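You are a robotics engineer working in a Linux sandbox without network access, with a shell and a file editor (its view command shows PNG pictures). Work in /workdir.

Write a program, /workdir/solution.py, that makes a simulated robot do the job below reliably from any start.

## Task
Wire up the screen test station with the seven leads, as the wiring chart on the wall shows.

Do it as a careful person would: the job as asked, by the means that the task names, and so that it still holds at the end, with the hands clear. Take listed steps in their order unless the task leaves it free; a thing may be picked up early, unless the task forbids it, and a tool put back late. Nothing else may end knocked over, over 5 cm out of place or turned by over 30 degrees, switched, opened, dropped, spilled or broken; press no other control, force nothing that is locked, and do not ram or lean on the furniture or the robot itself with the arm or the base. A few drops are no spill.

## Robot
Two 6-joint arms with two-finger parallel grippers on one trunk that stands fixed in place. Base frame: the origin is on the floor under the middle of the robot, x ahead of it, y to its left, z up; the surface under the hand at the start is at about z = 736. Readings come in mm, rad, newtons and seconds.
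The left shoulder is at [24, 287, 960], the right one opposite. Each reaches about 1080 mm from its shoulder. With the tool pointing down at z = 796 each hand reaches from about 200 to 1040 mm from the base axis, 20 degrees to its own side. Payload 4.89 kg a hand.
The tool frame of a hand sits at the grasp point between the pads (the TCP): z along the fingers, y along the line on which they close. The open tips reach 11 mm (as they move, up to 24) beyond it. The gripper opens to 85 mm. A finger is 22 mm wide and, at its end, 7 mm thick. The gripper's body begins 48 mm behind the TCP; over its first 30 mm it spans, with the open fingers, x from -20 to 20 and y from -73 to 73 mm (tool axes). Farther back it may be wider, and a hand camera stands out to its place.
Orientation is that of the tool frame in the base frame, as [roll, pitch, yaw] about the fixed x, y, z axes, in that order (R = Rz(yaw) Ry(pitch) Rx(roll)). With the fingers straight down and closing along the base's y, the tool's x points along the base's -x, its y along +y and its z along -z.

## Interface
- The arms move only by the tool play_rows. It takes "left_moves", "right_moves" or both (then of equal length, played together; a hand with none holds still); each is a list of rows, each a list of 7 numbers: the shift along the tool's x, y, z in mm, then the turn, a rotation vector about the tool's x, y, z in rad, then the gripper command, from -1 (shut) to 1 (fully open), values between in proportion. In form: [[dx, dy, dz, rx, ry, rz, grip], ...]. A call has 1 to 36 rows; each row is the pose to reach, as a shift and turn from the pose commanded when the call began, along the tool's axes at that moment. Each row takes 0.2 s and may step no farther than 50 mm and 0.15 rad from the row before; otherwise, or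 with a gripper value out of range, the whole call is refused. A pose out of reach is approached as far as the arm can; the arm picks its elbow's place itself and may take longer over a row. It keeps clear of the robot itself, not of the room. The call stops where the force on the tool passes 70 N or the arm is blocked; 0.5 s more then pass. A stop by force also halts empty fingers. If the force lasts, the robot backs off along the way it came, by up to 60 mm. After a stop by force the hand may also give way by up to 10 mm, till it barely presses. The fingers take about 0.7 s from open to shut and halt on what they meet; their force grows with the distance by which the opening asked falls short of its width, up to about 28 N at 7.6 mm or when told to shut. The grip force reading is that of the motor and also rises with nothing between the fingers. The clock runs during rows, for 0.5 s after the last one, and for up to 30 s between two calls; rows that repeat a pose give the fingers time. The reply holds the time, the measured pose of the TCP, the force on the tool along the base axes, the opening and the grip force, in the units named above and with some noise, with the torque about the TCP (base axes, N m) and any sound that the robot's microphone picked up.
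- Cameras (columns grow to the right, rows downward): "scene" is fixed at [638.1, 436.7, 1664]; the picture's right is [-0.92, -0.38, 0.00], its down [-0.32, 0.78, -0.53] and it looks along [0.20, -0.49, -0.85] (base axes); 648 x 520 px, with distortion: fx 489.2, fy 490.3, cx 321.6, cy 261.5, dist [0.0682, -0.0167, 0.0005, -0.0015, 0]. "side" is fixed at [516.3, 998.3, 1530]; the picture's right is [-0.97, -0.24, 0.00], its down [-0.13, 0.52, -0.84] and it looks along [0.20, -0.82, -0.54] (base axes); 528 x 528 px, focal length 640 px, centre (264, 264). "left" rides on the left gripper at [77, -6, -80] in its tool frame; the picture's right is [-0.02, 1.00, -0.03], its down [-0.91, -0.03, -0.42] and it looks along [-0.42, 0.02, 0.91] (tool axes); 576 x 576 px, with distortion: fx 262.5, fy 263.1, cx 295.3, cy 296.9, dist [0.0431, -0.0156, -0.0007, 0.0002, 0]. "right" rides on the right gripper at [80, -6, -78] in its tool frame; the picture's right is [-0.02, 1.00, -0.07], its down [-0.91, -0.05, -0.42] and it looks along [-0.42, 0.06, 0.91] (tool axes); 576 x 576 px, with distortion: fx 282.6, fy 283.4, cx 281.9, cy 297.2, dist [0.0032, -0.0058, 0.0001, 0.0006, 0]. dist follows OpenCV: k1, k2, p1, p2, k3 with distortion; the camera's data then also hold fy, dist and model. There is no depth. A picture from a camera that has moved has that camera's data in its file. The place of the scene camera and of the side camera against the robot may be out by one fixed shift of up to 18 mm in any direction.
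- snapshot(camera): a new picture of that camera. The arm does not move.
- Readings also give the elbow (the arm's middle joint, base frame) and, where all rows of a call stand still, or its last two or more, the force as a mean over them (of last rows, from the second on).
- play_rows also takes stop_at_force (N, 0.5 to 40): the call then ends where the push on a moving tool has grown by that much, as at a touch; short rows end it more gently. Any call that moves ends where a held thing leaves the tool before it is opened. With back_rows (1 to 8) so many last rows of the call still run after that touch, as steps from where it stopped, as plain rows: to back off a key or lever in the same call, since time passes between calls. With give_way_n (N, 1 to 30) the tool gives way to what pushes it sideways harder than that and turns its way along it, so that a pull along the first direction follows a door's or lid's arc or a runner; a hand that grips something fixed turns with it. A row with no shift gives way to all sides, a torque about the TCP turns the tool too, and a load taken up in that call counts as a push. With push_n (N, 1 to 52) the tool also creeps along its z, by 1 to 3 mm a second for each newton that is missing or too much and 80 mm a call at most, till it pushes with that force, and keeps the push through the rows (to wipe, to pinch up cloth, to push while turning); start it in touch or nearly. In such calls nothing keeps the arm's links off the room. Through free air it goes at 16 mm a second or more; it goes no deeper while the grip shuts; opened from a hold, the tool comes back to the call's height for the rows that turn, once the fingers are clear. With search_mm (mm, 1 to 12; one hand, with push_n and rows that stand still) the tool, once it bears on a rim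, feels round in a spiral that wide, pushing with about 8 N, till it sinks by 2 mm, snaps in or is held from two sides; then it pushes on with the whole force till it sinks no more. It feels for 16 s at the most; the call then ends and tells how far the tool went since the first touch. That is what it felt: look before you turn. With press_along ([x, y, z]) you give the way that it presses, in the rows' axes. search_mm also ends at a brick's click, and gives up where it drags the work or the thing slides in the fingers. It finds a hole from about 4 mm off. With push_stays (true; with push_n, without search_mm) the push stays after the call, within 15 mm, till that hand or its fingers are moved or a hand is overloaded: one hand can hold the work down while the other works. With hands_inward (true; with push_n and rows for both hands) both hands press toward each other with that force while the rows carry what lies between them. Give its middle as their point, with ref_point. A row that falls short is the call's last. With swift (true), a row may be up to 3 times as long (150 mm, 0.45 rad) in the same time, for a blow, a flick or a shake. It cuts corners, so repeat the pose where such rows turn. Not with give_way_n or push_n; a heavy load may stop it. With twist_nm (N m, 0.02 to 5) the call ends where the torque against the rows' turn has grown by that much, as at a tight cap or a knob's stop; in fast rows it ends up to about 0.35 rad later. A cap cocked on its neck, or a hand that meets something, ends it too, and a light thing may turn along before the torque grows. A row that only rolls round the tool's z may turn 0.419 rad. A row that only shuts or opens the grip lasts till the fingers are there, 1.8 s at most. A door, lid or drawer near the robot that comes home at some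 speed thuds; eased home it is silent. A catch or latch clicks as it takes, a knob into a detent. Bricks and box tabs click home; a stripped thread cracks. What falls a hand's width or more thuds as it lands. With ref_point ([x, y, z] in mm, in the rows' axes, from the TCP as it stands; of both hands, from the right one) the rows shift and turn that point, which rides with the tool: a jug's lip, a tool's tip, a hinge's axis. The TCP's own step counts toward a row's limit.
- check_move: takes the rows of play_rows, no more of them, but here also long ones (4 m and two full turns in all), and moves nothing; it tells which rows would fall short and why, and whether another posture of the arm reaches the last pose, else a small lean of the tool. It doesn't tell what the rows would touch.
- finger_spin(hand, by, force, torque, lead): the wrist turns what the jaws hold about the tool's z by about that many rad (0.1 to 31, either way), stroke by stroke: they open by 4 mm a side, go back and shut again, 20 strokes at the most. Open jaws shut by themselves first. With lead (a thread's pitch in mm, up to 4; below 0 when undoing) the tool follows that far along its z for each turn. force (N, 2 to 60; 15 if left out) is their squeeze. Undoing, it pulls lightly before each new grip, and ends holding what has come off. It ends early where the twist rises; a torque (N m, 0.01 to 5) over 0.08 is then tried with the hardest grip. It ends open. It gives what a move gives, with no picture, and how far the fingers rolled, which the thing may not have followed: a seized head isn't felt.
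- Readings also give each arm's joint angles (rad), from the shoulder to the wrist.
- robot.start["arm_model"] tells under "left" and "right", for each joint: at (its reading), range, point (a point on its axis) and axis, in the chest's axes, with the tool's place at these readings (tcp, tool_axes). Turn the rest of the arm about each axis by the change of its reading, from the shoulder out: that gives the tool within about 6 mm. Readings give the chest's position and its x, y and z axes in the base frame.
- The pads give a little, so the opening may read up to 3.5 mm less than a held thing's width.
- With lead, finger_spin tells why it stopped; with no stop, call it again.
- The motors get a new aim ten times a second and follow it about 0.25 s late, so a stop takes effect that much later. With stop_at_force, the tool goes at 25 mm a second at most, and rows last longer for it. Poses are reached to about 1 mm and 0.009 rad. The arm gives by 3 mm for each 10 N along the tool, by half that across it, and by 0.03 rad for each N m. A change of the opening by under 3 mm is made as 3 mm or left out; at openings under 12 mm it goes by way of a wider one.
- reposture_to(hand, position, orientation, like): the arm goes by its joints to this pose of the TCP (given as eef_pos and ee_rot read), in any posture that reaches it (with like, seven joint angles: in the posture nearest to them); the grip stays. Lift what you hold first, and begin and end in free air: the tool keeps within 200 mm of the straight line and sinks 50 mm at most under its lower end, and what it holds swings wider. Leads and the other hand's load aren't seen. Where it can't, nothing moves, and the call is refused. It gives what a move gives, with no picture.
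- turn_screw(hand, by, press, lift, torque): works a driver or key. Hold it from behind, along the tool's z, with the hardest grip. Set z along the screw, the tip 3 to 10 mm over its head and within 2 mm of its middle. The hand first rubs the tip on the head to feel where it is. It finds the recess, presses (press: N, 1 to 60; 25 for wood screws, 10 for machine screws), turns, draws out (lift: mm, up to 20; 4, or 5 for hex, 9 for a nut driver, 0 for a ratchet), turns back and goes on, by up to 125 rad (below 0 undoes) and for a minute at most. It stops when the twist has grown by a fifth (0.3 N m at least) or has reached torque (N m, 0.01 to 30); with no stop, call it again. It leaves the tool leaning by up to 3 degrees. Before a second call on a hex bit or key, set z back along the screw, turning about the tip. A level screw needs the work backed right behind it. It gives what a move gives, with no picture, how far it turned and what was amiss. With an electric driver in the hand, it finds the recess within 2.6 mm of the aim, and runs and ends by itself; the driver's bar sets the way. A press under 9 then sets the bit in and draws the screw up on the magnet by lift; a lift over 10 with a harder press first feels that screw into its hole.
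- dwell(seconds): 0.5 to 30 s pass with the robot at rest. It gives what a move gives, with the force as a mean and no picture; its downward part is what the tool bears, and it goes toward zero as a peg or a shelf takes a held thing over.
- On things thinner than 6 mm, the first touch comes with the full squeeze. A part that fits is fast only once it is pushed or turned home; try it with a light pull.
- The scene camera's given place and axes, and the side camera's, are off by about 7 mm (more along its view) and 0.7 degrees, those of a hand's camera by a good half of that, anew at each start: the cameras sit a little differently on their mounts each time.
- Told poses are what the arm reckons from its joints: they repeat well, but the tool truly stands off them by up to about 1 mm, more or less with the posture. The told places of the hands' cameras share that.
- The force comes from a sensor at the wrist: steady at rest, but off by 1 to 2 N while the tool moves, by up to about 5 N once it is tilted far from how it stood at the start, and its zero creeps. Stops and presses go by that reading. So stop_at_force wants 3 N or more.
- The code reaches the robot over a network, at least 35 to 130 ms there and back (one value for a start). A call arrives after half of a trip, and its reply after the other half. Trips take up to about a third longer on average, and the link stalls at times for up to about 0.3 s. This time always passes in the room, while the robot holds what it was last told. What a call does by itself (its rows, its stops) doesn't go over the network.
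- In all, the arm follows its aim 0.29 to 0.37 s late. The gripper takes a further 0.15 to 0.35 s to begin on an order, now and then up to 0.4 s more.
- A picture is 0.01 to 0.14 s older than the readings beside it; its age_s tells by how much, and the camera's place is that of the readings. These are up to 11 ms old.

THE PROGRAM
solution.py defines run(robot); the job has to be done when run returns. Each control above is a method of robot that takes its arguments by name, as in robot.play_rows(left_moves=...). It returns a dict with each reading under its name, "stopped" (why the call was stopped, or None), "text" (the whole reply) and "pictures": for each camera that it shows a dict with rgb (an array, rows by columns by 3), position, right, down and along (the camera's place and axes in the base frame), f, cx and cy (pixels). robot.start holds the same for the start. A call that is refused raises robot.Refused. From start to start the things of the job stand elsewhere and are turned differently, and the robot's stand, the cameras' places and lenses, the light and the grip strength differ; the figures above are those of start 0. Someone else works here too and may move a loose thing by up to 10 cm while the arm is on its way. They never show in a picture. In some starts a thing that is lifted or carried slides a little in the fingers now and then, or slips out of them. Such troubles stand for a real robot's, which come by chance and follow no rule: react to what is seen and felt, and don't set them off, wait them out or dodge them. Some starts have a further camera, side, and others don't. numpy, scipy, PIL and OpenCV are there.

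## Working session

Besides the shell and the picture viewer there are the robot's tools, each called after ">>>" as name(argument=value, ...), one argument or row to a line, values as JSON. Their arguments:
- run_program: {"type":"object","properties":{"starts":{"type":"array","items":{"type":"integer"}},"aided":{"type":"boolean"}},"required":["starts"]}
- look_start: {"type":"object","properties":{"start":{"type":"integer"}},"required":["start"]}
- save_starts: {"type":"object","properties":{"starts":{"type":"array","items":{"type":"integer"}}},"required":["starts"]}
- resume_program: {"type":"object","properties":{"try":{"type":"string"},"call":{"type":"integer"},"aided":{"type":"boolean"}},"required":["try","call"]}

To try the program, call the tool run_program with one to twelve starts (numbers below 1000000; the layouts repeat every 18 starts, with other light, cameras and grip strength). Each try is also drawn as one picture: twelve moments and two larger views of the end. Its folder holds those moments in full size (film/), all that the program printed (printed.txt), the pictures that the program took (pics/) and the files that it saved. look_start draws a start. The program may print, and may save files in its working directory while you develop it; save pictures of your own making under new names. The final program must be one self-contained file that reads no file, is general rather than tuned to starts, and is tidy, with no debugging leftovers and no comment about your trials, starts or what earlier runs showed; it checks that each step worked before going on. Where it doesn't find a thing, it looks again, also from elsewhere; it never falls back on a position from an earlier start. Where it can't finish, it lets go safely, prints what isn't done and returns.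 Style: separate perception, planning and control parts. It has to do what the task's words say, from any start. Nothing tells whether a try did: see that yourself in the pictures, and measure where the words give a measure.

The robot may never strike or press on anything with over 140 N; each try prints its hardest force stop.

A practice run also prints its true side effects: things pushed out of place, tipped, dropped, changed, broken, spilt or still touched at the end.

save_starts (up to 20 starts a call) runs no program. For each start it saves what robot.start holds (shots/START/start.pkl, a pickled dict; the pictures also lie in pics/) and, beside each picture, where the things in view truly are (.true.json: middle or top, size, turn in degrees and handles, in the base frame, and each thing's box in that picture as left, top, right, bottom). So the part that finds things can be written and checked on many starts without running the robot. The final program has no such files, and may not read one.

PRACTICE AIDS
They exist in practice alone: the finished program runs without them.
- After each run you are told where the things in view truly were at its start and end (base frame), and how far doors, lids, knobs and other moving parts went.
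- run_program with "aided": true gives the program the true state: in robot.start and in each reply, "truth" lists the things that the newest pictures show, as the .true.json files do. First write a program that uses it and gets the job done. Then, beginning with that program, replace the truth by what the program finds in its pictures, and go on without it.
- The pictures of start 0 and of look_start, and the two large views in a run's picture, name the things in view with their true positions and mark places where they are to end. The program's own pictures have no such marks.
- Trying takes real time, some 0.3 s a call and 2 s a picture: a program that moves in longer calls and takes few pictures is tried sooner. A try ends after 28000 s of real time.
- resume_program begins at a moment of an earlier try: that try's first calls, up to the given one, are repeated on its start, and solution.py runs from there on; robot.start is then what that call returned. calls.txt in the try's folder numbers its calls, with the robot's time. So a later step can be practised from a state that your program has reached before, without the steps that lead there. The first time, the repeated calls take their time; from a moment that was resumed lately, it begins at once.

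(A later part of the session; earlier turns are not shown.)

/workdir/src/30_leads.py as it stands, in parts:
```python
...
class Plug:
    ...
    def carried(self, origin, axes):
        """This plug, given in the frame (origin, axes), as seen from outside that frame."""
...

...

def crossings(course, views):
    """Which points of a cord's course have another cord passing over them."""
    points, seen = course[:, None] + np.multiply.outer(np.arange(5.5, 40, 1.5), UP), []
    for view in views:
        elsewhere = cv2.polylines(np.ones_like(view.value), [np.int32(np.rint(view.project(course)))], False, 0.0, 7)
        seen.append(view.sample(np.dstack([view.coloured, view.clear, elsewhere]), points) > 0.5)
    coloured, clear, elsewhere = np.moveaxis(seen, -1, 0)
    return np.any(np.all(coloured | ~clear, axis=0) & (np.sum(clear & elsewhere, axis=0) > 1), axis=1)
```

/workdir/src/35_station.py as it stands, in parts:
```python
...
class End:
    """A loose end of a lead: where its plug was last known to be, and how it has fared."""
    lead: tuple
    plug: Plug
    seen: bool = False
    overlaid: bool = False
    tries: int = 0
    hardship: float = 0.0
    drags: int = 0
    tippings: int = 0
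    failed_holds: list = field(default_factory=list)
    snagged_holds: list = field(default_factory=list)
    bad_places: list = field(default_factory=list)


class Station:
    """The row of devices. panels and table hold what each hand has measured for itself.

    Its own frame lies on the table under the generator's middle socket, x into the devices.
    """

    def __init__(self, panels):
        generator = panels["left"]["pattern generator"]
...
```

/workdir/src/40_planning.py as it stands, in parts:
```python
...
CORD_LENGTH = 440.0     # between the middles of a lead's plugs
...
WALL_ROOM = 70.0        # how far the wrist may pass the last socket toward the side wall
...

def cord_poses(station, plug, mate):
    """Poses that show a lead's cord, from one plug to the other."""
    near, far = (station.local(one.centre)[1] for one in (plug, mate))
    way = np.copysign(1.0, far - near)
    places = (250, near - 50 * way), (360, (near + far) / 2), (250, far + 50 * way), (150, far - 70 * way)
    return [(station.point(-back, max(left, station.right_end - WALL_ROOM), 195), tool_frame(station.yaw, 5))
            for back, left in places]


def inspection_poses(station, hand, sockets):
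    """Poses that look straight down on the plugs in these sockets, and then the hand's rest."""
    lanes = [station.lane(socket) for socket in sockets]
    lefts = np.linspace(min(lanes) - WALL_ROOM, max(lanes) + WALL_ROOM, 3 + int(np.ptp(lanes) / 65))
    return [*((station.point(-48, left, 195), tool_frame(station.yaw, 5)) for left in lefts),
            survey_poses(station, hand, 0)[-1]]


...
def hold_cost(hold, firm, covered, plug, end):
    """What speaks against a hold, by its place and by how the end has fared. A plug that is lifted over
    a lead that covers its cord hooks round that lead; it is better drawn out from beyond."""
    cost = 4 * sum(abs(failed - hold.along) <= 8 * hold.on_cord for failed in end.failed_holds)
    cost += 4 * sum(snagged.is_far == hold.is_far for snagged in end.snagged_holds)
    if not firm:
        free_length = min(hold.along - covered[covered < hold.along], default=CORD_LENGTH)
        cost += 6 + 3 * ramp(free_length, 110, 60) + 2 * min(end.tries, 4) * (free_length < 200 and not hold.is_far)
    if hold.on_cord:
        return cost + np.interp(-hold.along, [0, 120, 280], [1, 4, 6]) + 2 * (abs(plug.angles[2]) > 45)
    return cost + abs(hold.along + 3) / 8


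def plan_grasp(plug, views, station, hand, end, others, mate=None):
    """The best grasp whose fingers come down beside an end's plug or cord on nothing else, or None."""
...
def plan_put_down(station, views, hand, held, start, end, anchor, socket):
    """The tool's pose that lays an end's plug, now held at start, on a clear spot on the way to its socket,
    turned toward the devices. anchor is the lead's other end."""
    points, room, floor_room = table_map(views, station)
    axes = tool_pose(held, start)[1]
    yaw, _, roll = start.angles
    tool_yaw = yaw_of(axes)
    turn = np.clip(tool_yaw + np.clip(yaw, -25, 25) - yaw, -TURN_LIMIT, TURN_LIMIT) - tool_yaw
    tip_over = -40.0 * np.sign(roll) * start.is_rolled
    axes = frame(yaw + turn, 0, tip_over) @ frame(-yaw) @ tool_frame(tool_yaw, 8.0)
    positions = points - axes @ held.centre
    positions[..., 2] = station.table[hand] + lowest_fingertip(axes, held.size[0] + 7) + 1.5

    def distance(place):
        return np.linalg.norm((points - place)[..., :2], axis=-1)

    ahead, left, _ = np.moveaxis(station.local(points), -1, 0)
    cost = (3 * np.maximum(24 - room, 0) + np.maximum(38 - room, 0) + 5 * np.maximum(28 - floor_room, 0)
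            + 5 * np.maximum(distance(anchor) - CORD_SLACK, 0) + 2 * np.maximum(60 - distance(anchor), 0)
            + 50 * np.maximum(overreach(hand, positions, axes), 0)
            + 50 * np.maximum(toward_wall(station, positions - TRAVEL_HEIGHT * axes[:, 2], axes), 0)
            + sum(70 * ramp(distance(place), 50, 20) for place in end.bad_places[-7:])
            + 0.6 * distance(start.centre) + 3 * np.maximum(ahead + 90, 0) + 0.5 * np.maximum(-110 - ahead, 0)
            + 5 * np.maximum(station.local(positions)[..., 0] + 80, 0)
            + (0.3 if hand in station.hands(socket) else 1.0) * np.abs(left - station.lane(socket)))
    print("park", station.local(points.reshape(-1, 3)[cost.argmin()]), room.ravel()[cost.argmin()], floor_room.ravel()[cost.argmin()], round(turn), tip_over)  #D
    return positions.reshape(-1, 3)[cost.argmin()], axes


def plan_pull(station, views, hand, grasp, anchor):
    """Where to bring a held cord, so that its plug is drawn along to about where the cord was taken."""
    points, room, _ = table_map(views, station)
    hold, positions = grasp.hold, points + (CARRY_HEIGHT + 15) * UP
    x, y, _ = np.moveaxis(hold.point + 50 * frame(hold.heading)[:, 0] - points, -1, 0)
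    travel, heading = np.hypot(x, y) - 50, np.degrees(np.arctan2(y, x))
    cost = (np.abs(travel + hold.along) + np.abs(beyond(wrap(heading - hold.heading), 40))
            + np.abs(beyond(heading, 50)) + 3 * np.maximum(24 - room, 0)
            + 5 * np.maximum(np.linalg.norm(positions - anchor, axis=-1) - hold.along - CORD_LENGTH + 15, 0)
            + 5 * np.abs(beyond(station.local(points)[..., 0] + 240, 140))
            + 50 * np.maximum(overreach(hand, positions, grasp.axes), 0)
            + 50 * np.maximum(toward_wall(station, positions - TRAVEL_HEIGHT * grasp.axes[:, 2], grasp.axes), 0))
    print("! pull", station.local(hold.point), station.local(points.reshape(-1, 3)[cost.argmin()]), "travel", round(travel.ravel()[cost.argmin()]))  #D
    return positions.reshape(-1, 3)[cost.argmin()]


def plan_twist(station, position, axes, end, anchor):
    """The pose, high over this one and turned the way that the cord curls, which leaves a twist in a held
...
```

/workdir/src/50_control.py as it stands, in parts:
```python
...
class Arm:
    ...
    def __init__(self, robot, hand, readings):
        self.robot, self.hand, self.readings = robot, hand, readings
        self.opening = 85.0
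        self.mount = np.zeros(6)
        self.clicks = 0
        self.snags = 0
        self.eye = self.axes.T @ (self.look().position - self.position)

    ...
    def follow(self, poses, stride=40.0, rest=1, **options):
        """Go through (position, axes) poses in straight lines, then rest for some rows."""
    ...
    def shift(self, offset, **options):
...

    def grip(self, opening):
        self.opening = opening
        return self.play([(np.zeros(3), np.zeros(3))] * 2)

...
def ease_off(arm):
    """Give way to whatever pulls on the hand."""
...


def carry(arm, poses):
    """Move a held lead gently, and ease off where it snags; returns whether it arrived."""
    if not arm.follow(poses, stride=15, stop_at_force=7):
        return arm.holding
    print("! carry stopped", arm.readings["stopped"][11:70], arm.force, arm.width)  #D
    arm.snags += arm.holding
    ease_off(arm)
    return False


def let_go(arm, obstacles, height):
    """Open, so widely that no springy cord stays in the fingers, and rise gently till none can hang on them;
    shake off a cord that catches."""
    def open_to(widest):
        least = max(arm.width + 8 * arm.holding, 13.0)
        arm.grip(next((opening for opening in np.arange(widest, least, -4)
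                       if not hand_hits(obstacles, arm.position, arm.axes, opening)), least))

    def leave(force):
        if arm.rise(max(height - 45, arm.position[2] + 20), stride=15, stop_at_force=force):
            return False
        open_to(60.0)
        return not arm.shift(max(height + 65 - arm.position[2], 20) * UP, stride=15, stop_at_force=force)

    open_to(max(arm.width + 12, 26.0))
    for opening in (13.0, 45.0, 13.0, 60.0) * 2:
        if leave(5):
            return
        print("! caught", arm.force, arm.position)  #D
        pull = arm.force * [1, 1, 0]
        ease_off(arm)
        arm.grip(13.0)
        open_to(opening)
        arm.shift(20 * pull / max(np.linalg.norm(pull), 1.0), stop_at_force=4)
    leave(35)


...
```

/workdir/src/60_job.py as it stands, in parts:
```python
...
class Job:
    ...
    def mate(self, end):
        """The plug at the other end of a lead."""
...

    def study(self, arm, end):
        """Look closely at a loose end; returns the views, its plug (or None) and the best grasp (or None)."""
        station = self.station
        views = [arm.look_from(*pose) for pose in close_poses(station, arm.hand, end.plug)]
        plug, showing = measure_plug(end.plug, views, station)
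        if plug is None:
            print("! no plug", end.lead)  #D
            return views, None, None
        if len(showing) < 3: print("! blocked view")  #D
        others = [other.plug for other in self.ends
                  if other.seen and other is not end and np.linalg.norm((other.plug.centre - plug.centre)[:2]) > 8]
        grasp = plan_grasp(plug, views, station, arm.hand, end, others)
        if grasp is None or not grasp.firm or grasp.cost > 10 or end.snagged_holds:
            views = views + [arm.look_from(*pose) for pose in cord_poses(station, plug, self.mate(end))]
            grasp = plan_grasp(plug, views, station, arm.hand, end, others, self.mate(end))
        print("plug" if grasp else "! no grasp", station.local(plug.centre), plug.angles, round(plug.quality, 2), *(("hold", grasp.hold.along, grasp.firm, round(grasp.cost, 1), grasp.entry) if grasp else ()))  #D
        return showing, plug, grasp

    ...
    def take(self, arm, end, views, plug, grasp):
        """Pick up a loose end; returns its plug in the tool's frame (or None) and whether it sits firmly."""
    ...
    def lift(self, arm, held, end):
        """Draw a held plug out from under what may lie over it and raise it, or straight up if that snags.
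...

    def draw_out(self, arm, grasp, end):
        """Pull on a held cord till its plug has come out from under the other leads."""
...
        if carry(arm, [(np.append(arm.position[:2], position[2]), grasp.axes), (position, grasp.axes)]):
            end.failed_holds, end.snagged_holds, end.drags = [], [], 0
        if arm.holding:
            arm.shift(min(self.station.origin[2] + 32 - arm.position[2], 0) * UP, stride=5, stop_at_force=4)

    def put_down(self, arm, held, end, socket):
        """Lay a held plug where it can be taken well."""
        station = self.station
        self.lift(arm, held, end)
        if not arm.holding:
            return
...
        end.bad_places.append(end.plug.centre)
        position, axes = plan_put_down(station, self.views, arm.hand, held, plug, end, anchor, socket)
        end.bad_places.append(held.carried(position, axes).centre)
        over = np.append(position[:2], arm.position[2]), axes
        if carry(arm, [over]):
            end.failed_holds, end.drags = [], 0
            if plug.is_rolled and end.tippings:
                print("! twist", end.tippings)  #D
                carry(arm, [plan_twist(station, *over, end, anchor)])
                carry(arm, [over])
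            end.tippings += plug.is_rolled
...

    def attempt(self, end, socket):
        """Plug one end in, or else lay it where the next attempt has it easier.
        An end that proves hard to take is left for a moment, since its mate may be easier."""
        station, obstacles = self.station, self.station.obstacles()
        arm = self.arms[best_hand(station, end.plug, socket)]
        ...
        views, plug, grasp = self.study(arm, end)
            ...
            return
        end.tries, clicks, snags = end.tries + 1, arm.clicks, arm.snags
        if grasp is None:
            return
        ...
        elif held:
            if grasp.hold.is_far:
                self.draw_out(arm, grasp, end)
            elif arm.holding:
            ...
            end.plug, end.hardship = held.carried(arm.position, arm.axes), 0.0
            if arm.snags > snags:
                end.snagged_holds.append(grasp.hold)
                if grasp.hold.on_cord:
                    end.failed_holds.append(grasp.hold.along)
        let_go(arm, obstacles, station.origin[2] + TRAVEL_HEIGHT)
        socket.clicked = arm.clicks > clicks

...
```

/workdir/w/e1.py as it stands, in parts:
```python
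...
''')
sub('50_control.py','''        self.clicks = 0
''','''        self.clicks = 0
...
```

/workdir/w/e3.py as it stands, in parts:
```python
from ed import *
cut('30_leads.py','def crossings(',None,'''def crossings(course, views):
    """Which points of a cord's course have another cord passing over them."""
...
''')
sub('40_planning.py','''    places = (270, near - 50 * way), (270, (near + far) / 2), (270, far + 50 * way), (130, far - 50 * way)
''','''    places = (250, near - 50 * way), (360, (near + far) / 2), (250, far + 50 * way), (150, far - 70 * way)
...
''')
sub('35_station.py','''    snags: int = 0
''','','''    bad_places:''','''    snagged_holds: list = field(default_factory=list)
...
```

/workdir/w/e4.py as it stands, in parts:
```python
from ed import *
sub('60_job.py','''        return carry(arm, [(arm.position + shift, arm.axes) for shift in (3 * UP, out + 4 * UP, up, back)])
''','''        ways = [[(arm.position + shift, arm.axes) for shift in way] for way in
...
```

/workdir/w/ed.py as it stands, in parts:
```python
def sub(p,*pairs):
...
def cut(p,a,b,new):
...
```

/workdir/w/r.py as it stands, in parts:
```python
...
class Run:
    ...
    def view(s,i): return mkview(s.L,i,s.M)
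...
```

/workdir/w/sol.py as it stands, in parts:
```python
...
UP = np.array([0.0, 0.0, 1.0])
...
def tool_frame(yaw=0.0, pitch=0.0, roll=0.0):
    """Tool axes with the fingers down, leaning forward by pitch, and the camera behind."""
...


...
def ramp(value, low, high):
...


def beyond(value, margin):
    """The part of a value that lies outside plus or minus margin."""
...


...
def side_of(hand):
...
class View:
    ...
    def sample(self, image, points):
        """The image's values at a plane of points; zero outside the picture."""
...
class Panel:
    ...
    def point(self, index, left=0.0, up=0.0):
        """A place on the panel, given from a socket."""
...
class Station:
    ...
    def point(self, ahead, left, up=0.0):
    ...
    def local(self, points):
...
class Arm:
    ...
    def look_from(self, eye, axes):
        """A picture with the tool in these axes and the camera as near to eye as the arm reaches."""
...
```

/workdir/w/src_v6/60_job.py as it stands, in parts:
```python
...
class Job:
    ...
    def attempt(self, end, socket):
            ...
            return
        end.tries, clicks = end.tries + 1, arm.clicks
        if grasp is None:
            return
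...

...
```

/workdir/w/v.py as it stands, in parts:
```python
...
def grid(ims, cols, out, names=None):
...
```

View /workdir/w/o.png

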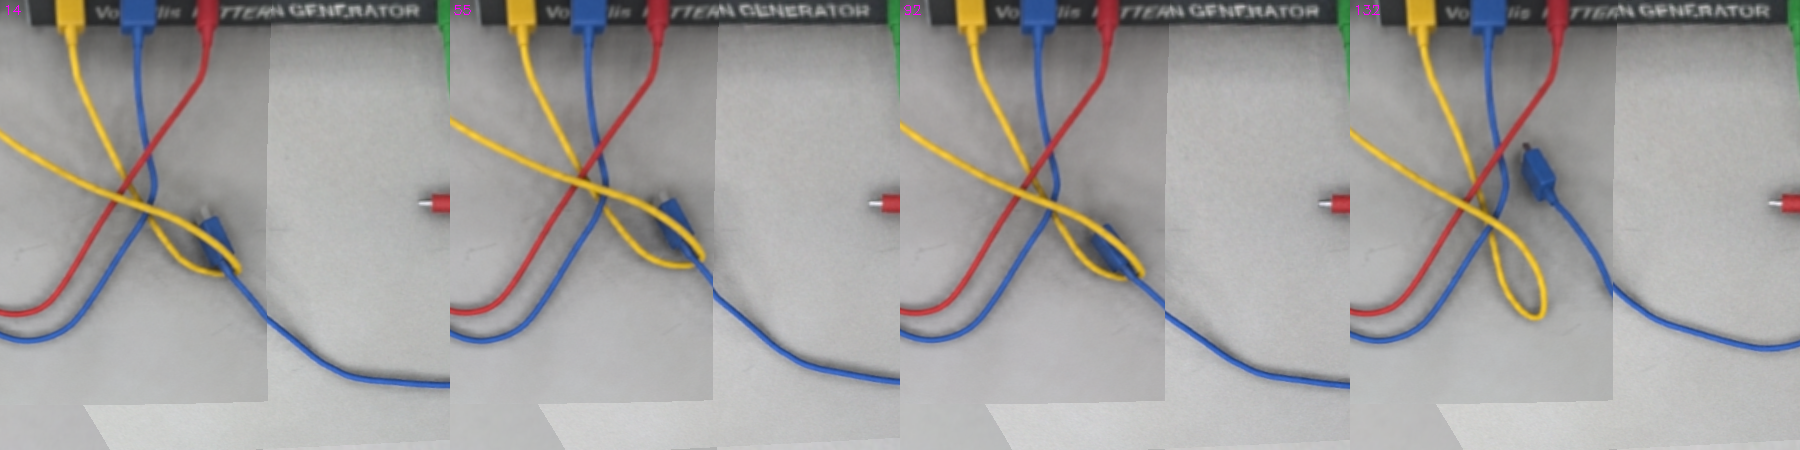

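```bash
cd /workdir/w && cat > e5.py <<'E'
from ed import *
sub('30_leads.py','def crossings(course, views):','def crossings(course, colour, views):','''        seen.append(view.sample(np.dstack([view.coloured, view.clear, elsewhere]), points) > 0.5)
    coloured, clear, elsewhere = np.moveaxis(seen, -1, 0)
    return np.any(np.all(coloured | ~clear, axis=0) & (np.sum(clear & elsewhere, axis=0) > 1), axis=1)
''','''        foreign = elsewhere + view.coloured - view.masks[colour]
        seen.append(view.sample(np.dstack([view.coloured, view.clear, foreign]), points) > 0.5)
    coloured, clear, foreign = np.moveaxis(seen, -1, 0)
    return np.any(np.all(coloured | ~clear, axis=0) & (np.sum(clear & foreign, axis=0) > 1), axis=1)
''')
sub('40_planning.py','crossings(course, views)','crossings(course, plug.colour, views)','''    cost += 4 * sum(snagged.is_far == hold.is_far for snagged in end.snagged_holds)
    if not firm:
        free_length = min(hold.along - covered[covered < hold.along], default=CORD_LENGTH)
        cost += 6 + 3 * ramp(free_length, 110, 60) + 2 * min(end.tries, 4) * (free_length < 200 and not hold.is_far)
''','''    cost += max(-end.tangle if hold.is_far else end.tangle, 0)
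    if not firm:
        cost += 6 + 3 * ramp(min(hold.along - covered[covered < hold.along], default=CORD_LENGTH), 110, 60)
''')
sub('35_station.py','''    snagged_holds: list = field(default_factory=list)
    bad_places: list = field(default_factory=list)
''','''    bad_places: list = field(default_factory=list)

    def note_move(self, hold, snagged):
        """Weigh lifting this plug against drawing it out, after a move that has not plugged it in."""
        self.tangle += -6.0 if hold.is_far else 6.0 if snagged else 1.5
        if not snagged:
            self.failed_holds, self.drags = [], 0
        elif hold.on_cord:
            self.failed_holds.append(hold.along)
''','''    drags: int = 0
''','''    tangle: float = 0.0
    drags: int = 0
''')
sub('50_control.py','self.snags = 0','self.snagged = False','''        self.opening = opening
        return''','''        self.opening, self.snagged = opening, False
        return''')
cut('50_control.py','def carry(','def let_go(','''def carry(arm, poses):
    """Move a held lead gently, and ease off where it snags; returns whether it arrived."""
    arm.snagged = bool(arm.follow(poses, stride=15, stop_at_force=7)) and arm.holding
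    if arm.readings["stopped"]: print("! carry stopped", arm.readings["stopped"][11:70], arm.force, arm.width)  #D
    if arm.snagged:
        ease_off(arm)
    return arm.holding and not arm.snagged


def lower(arm, height):
    """Bring what is held down to that height of the TCP, or till it rests on something."""
    if arm.holding:
        arm.shift(min(height - arm.position[2], 0) * UP, stride=5, stop_at_force=4)


''')
cut('60_job.py','    def draw_out(','    def attempt(','''    def draw_out(self, arm, grasp, end):
        """Pull on a held cord till its plug has come out from under the other leads."""
        position = plan_pull(self.station, self.views, arm.hand, grasp, self.mate(end).centre)
        carry(arm, [(np.append(arm.position[:2], position[2]), grasp.axes), (position, grasp.axes)])
        lower(arm, self.station.origin[2] + 32)

    def put_down(self, arm, held, end, socket):
        """Lay a held plug where it can be taken well."""
        self.lift(arm, held, end)
        if not arm.holding:
            return
        plug, anchor = held.carried(arm.position, arm.axes), self.mate(end).centre
        end.bad_places.append(end.plug.centre)
        position, axes = plan_put_down(self.station, self.views, arm.hand, held, plug, end, anchor, socket)
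        end.bad_places.append(held.carried(position, axes).centre)
        over = np.append(position[:2], arm.position[2]), axes
        if carry(arm, [over]) and plug.is_rolled:
            if end.tippings:
                print("! twist", end.tippings)  #D
                carry(arm, [plan_twist(self.station, *over, end, anchor)])
                carry(arm, [over])
            end.tippings += 1
        lower(arm, position[2])

''')
sub('60_job.py','''        end.tries, clicks, snags = end.tries + 1, arm.clicks, arm.snags
''','''        end.tries, clicks = end.tries + 1, arm.clicks
''','''            if grasp.hold.is_far:
''','''            snagged = arm.snagged
            if grasp.hold.is_far:
''','''            if arm.snags > snags:
                end.snagged_holds.append(grasp.hold)
                if grasp.hold.on_cord:
                    end.failed_holds.append(grasp.hold.along)
''','''            end.note_move(grasp.hold, snagged or arm.snagged)
''',' or end.snagged_holds:',':','''                if arm.holding:
                    arm.shift((self.station.origin[2] + 28 - arm.position[2]) * UP, stride=5, stop_at_force=4)
''','''                lower(arm, self.station.origin[2] + 28)
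''')
E
python3 e5.py && python3 build.py dev && cp -r ../src src_v7 && sed -n '/def study/,/def follow_drift/p;/def attempt/,/def press/p' ../src/60_job.py | grep -v "#D"; ./rx.sh 29/40 1111 4 "not left('bB')"
```

```text
    def study(self, arm, end):
        """Look closely at a loose end; returns the views, its plug (or None) and the best grasp (or None)."""
        station = self.station
        views = [arm.look_from(*pose) for pose in close_poses(station, arm.hand, end.plug)]
        plug, showing = measure_plug(end.plug, views, station)
        if plug is None:
            return views, None, None
        others = [other.plug for other in self.ends
                  if other.seen and other is not end and np.linalg.norm((other.plug.centre - plug.centre)[:2]) > 8]
        grasp = plan_grasp(plug, views, station, arm.hand, end, others)
        if grasp is None or not grasp.firm or grasp.cost > 10:
            views = views + [arm.look_from(*pose) for pose in cord_poses(station, plug, self.mate(end))]
            grasp = plan_grasp(plug, views, station, arm.hand, end, others, self.mate(end))
        return showing, plug, grasp

    def follow_drift(self, arm, plug, grasp):
    def attempt(self, end, socket):
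        """Plug one end in, or else lay it where the next attempt has it easier.
        An end that proves hard to take is left for a moment, since its mate may be easier."""
        station, obstacles = self.station, self.station.obstacles()
        arm = self.arms[best_hand(station, end.plug, socket)]
        views, plug, grasp = self.study(arm, end)
        known, end.hardship = end.hardship, grasp.cost if grasp else 30.0
        if end.hardship > known + 4 and sum(other.seen and other.lead == end.lead for other in self.ends) > 1:
            return
        end.tries, clicks = end.tries + 1, arm.clicks
        if grasp is None:
            return
        held, firm = self.take(arm, end, views, plug, grasp)
        if (firm and arm.hand in station.hands(socket) and stretch(arm.hand, station.seat(socket)) < 10
                and self.plug_in(arm, held, end, socket)):
            socket.filled, socket.misfit, socket.presses = True, 0.0, 0
            self.ends.remove(end)
        elif held:
            snagged = arm.snagged
            if grasp.hold.is_far:
                self.draw_out(arm, grasp, end)
            elif arm.holding:
                self.put_down(arm, held, end, socket)
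            end.plug, end.hardship = held.carried(arm.position, arm.axes), 0.0
            end.note_move(grasp.hold, snagged or arm.snagged)
        let_go(arm, obstacles, station.origin[2] + TRAVEL_HEIGHT)
        socket.clicked = arm.clicks > clicks

    def press(self, socket):
11111100010101 [('rB', -115, -121), ('bB', -31, 73), ('yB', -200, -334), ('yB', -180, -375), ('rB', -53, -179)]
```

>>> resume_program(
  try="029_start40",
  call=1111,
)

```text
start 40: the program ran to its end; ended at 1826 s after 102 calls; force stops 0; side effects: none; picture: runs/036_start40/film.png
truly, at the start (base frame, mm): blue video lead middle [610.0, 254.0, 743.0]; blue plug middle [691.0, 274.0, 744.0], turned -138.0 degrees; blue plug middle [748.0, 249.0, 744.0], turned -87.0 degrees; red power lead middle [628.0, 218.0, 741.0]; red plug middle [743.0, 153.0, 745.0], turned -128.0 degrees; red plug middle [717.0, 151.0, 745.0], turned -115.0 degrees; yellow touch lead middle [557.0, 34.0, 743.0]; yellow plug middle [676.0, 61.0, 744.0], turned -84.0 degrees; yellow plug middle [674.0, 56.0, 753.0], turned -69.0 degrees; blue video lead middle [611.0, -5.0, 743.0]; blue plug middle [730.0, -41.0, 744.0], turned -113.0 degrees; blue plug middle [709.0, -82.0, 744.0], turned -116.0 degrees; red power lead middle [606.0, -219.0, 741.0]; red plug middle [677.0, -140.0, 745.0], turned -16.0 degrees; red plug middle [740.0, -195.0, 745.0], turned -64.0 degrees; green meter lead middle [519.0, -246.0, 741.0]
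truly, at the end (base frame, mm): blue video lead middle [654.0, 127.0, 756.0]; blue plug middle [761.0, 228.0, 776.0], turned -87.0 degrees; blue plug middle [770.0, 66.0, 777.0], turned -87.0 degrees; red power lead middle [665.0, 137.0, 759.0]; red plug middle [760.0, 268.0, 777.0], turned -87.0 degrees; red plug middle [772.0, 28.0, 777.0], turned -87.0 degrees; yellow touch lead middle [671.0, 91.0, 762.0]; yellow plug middle [768.0, 105.0, 777.0], turned -86.0 degrees; yellow plug middle [763.0, 187.0, 777.0], turned -83.0 degrees; blue video lead middle [669.0, -152.0, 758.0]; blue plug middle [776.0, -51.0, 777.0], turned -87.0 degrees; blue plug middle [786.0, -251.0, 777.0], turned -87.0 degrees; red power lead middle [624.0, -239.0, 741.0]; red plug middle [679.0, -139.0, 745.0], turned 2.0 degrees; red plug middle [743.0, -193.0, 745.0], turned -46.0 degrees; green meter lead middle [679.0, -251.0, 758.0]
[102] Not done: red lead B in the pattern generator; yellow lead B in the pattern generator; yellow lead B in the driver B; red lead B in the driver B
real 195 cpu 18
```

```bash
cd /workdir/w && python3 st.py 36/40 | cut -c1-240; grep -E "covered|grasps" ../runs/036_start40/debug.txt | cut -c1-600 | sed -n 3,4p
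```

```text
14 blue B gen right | plug [-33 71 9] [26 -10 2] 0 hold -123 False 10 [0 -20 -16] | ! pull [-132 3 19] [-242 -61 3] travel 123
53 blue B gen right | plug [-192 23 7] [83 0 0] 0 hold -3 True 0 [0 -20 -12]
[28 1698s] covered [ -23.5  -51.5  -55.5  -67.5  -71.5  -75.5 -276.5 -280.5]
[28 1698s] grasps True -6:40.9/99.0 -10:32.0/99.0 -27:40.6/13.9 -35:46.9/12.9 -43:53.5/12.3 -51:57.6/15.7 -59:74.8/18.1 -67:108.1/25.3 -75:127.4/18.2 -83:130.6/16.7 -91:92.8/13.5 -99:66.0/26.3 -107:43.8/25.0 -115:39.1/23.8 -123:24.7/10.8 -131:11.6/10.9 -139:11.7/11.0 -124:11.6/10.9 -132:11.7/11.0 -140:11.8/11.1 -148:11.9/11.2 -156:12.0/11.3 -164:12.1/11.4 -172:12.5/11.8 -180:13.1/12.4 -188:13.7/13.0 -196:14.3/13.6 -204:14.8/14.1 -212:15.4/14.7 -220:15.8/15.1 -228:15.9/15.2 -236:16.0/15.3 -244:16.1/15.4 -252:16.2/15.5
```

```bash
cd /workdir/w && cat > e6.py <<'E'
from ed import *
cut('40_planning.py','def cord_poses(','def inspection_poses(','''def cord_poses(station, hand, plug, mate):
    """Poses that show a lead's cord from one plug to the other, and keep off the other hand."""
    near, far = (station.local(one.centre)[1] for one in (plug, mate))
    way = np.copysign(1.0, far - near)
    limits = (-90, np.inf) if hand == "left" else (station.right_end - WALL_ROOM, 90)
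    places = (250, near - 50 * way), (360, (near + far) / 2), (250, far + 50 * way), (150, far - 70 * way)
    return [(station.point(-back, np.clip(left, *limits), 195), tool_frame(station.yaw, 5)) for back, left in places]


''')
sub('60_job.py','''            views = views + [arm.look_from(*pose) for pose in cord_poses(station, plug, self.mate(end))]
            grasp = plan_grasp(plug, views, station, arm.hand, end, others, self.mate(end))
''','''            mate = self.mate(end)
            more = [arm.look_from(*pose) for pose in cord_poses(station, arm.hand, plug, mate)]
            grasp = plan_grasp(plug, views + more, station, arm.hand, end, others, mate)
''','''        """Look closely at a loose end; returns the views, its plug (or None) and the best grasp (or None)."""
''','''        """Look closely at a loose end, and along its cord if it is hard to take. Returns the views,
        its plug (or None) and the best grasp (or None)."""
''')
E
python3 e6.py && python3 build.py dev && rm -rf src_v7 && cp -r ../src src_v7; python3 - <<'E'
from v import *
import glob
fs=[glob.glob(f'/workdir/shots/{s}/pics/*side.png')+glob.glob(f'/workdir/shots/{s}/pics/*scene.png') for s in range(1000,1018)]
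grid([cv2.resize(cv2.imread(f[0])[...,::-1],(300,280)) for f in fs],6,'/workdir/w/o.png',list(range(18)))
E
```

```text
(no output)
```

View /workdir/w/o.png

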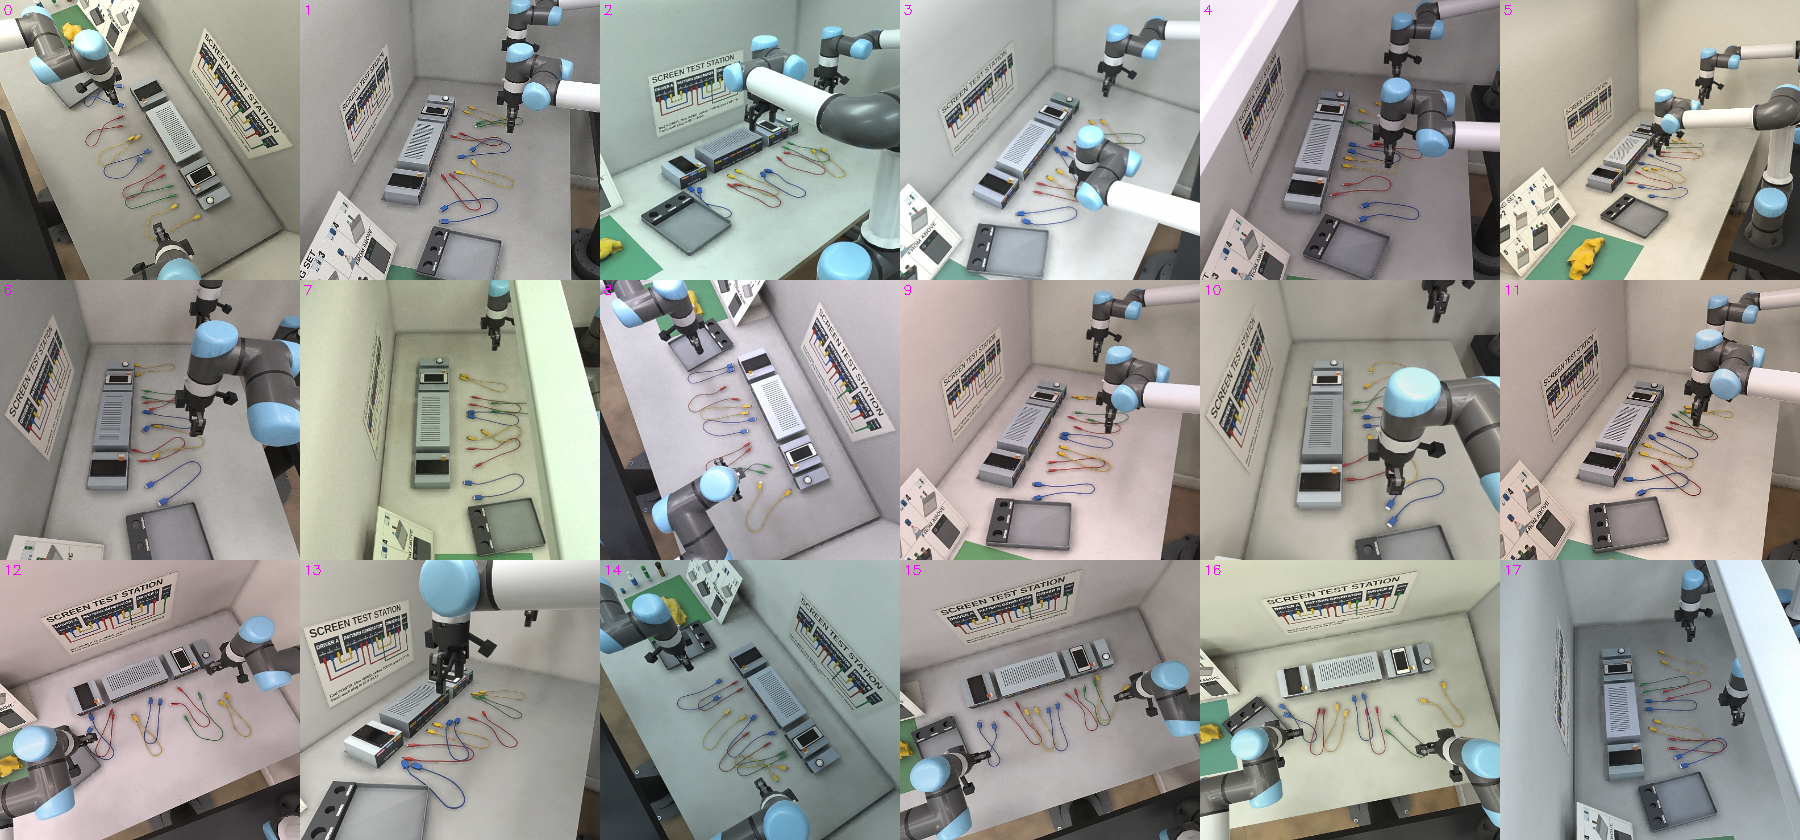

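```bash
cd /workdir/w && python3 - <<'E'
from ed import *
sub('40_planning.py','''            + 5 * np.abs(beyond(station.local(points)[..., 0] + 240, 140))
''','''            + 5 * np.abs(beyond(ahead + 240, 140)) + 5 * np.maximum(-side_of(hand) * left - 90, 0)
''','''    cost = (np.abs(travel + hold.along)''','''    ahead, left, _ = np.moveaxis(station.local(points), -1, 0)
    cost = (np.abs(travel + hold.along)''')
E
python3 build.py dev && rm -rf src_v7 && cp -r ../src src_v7
```

```text
(no output)
```

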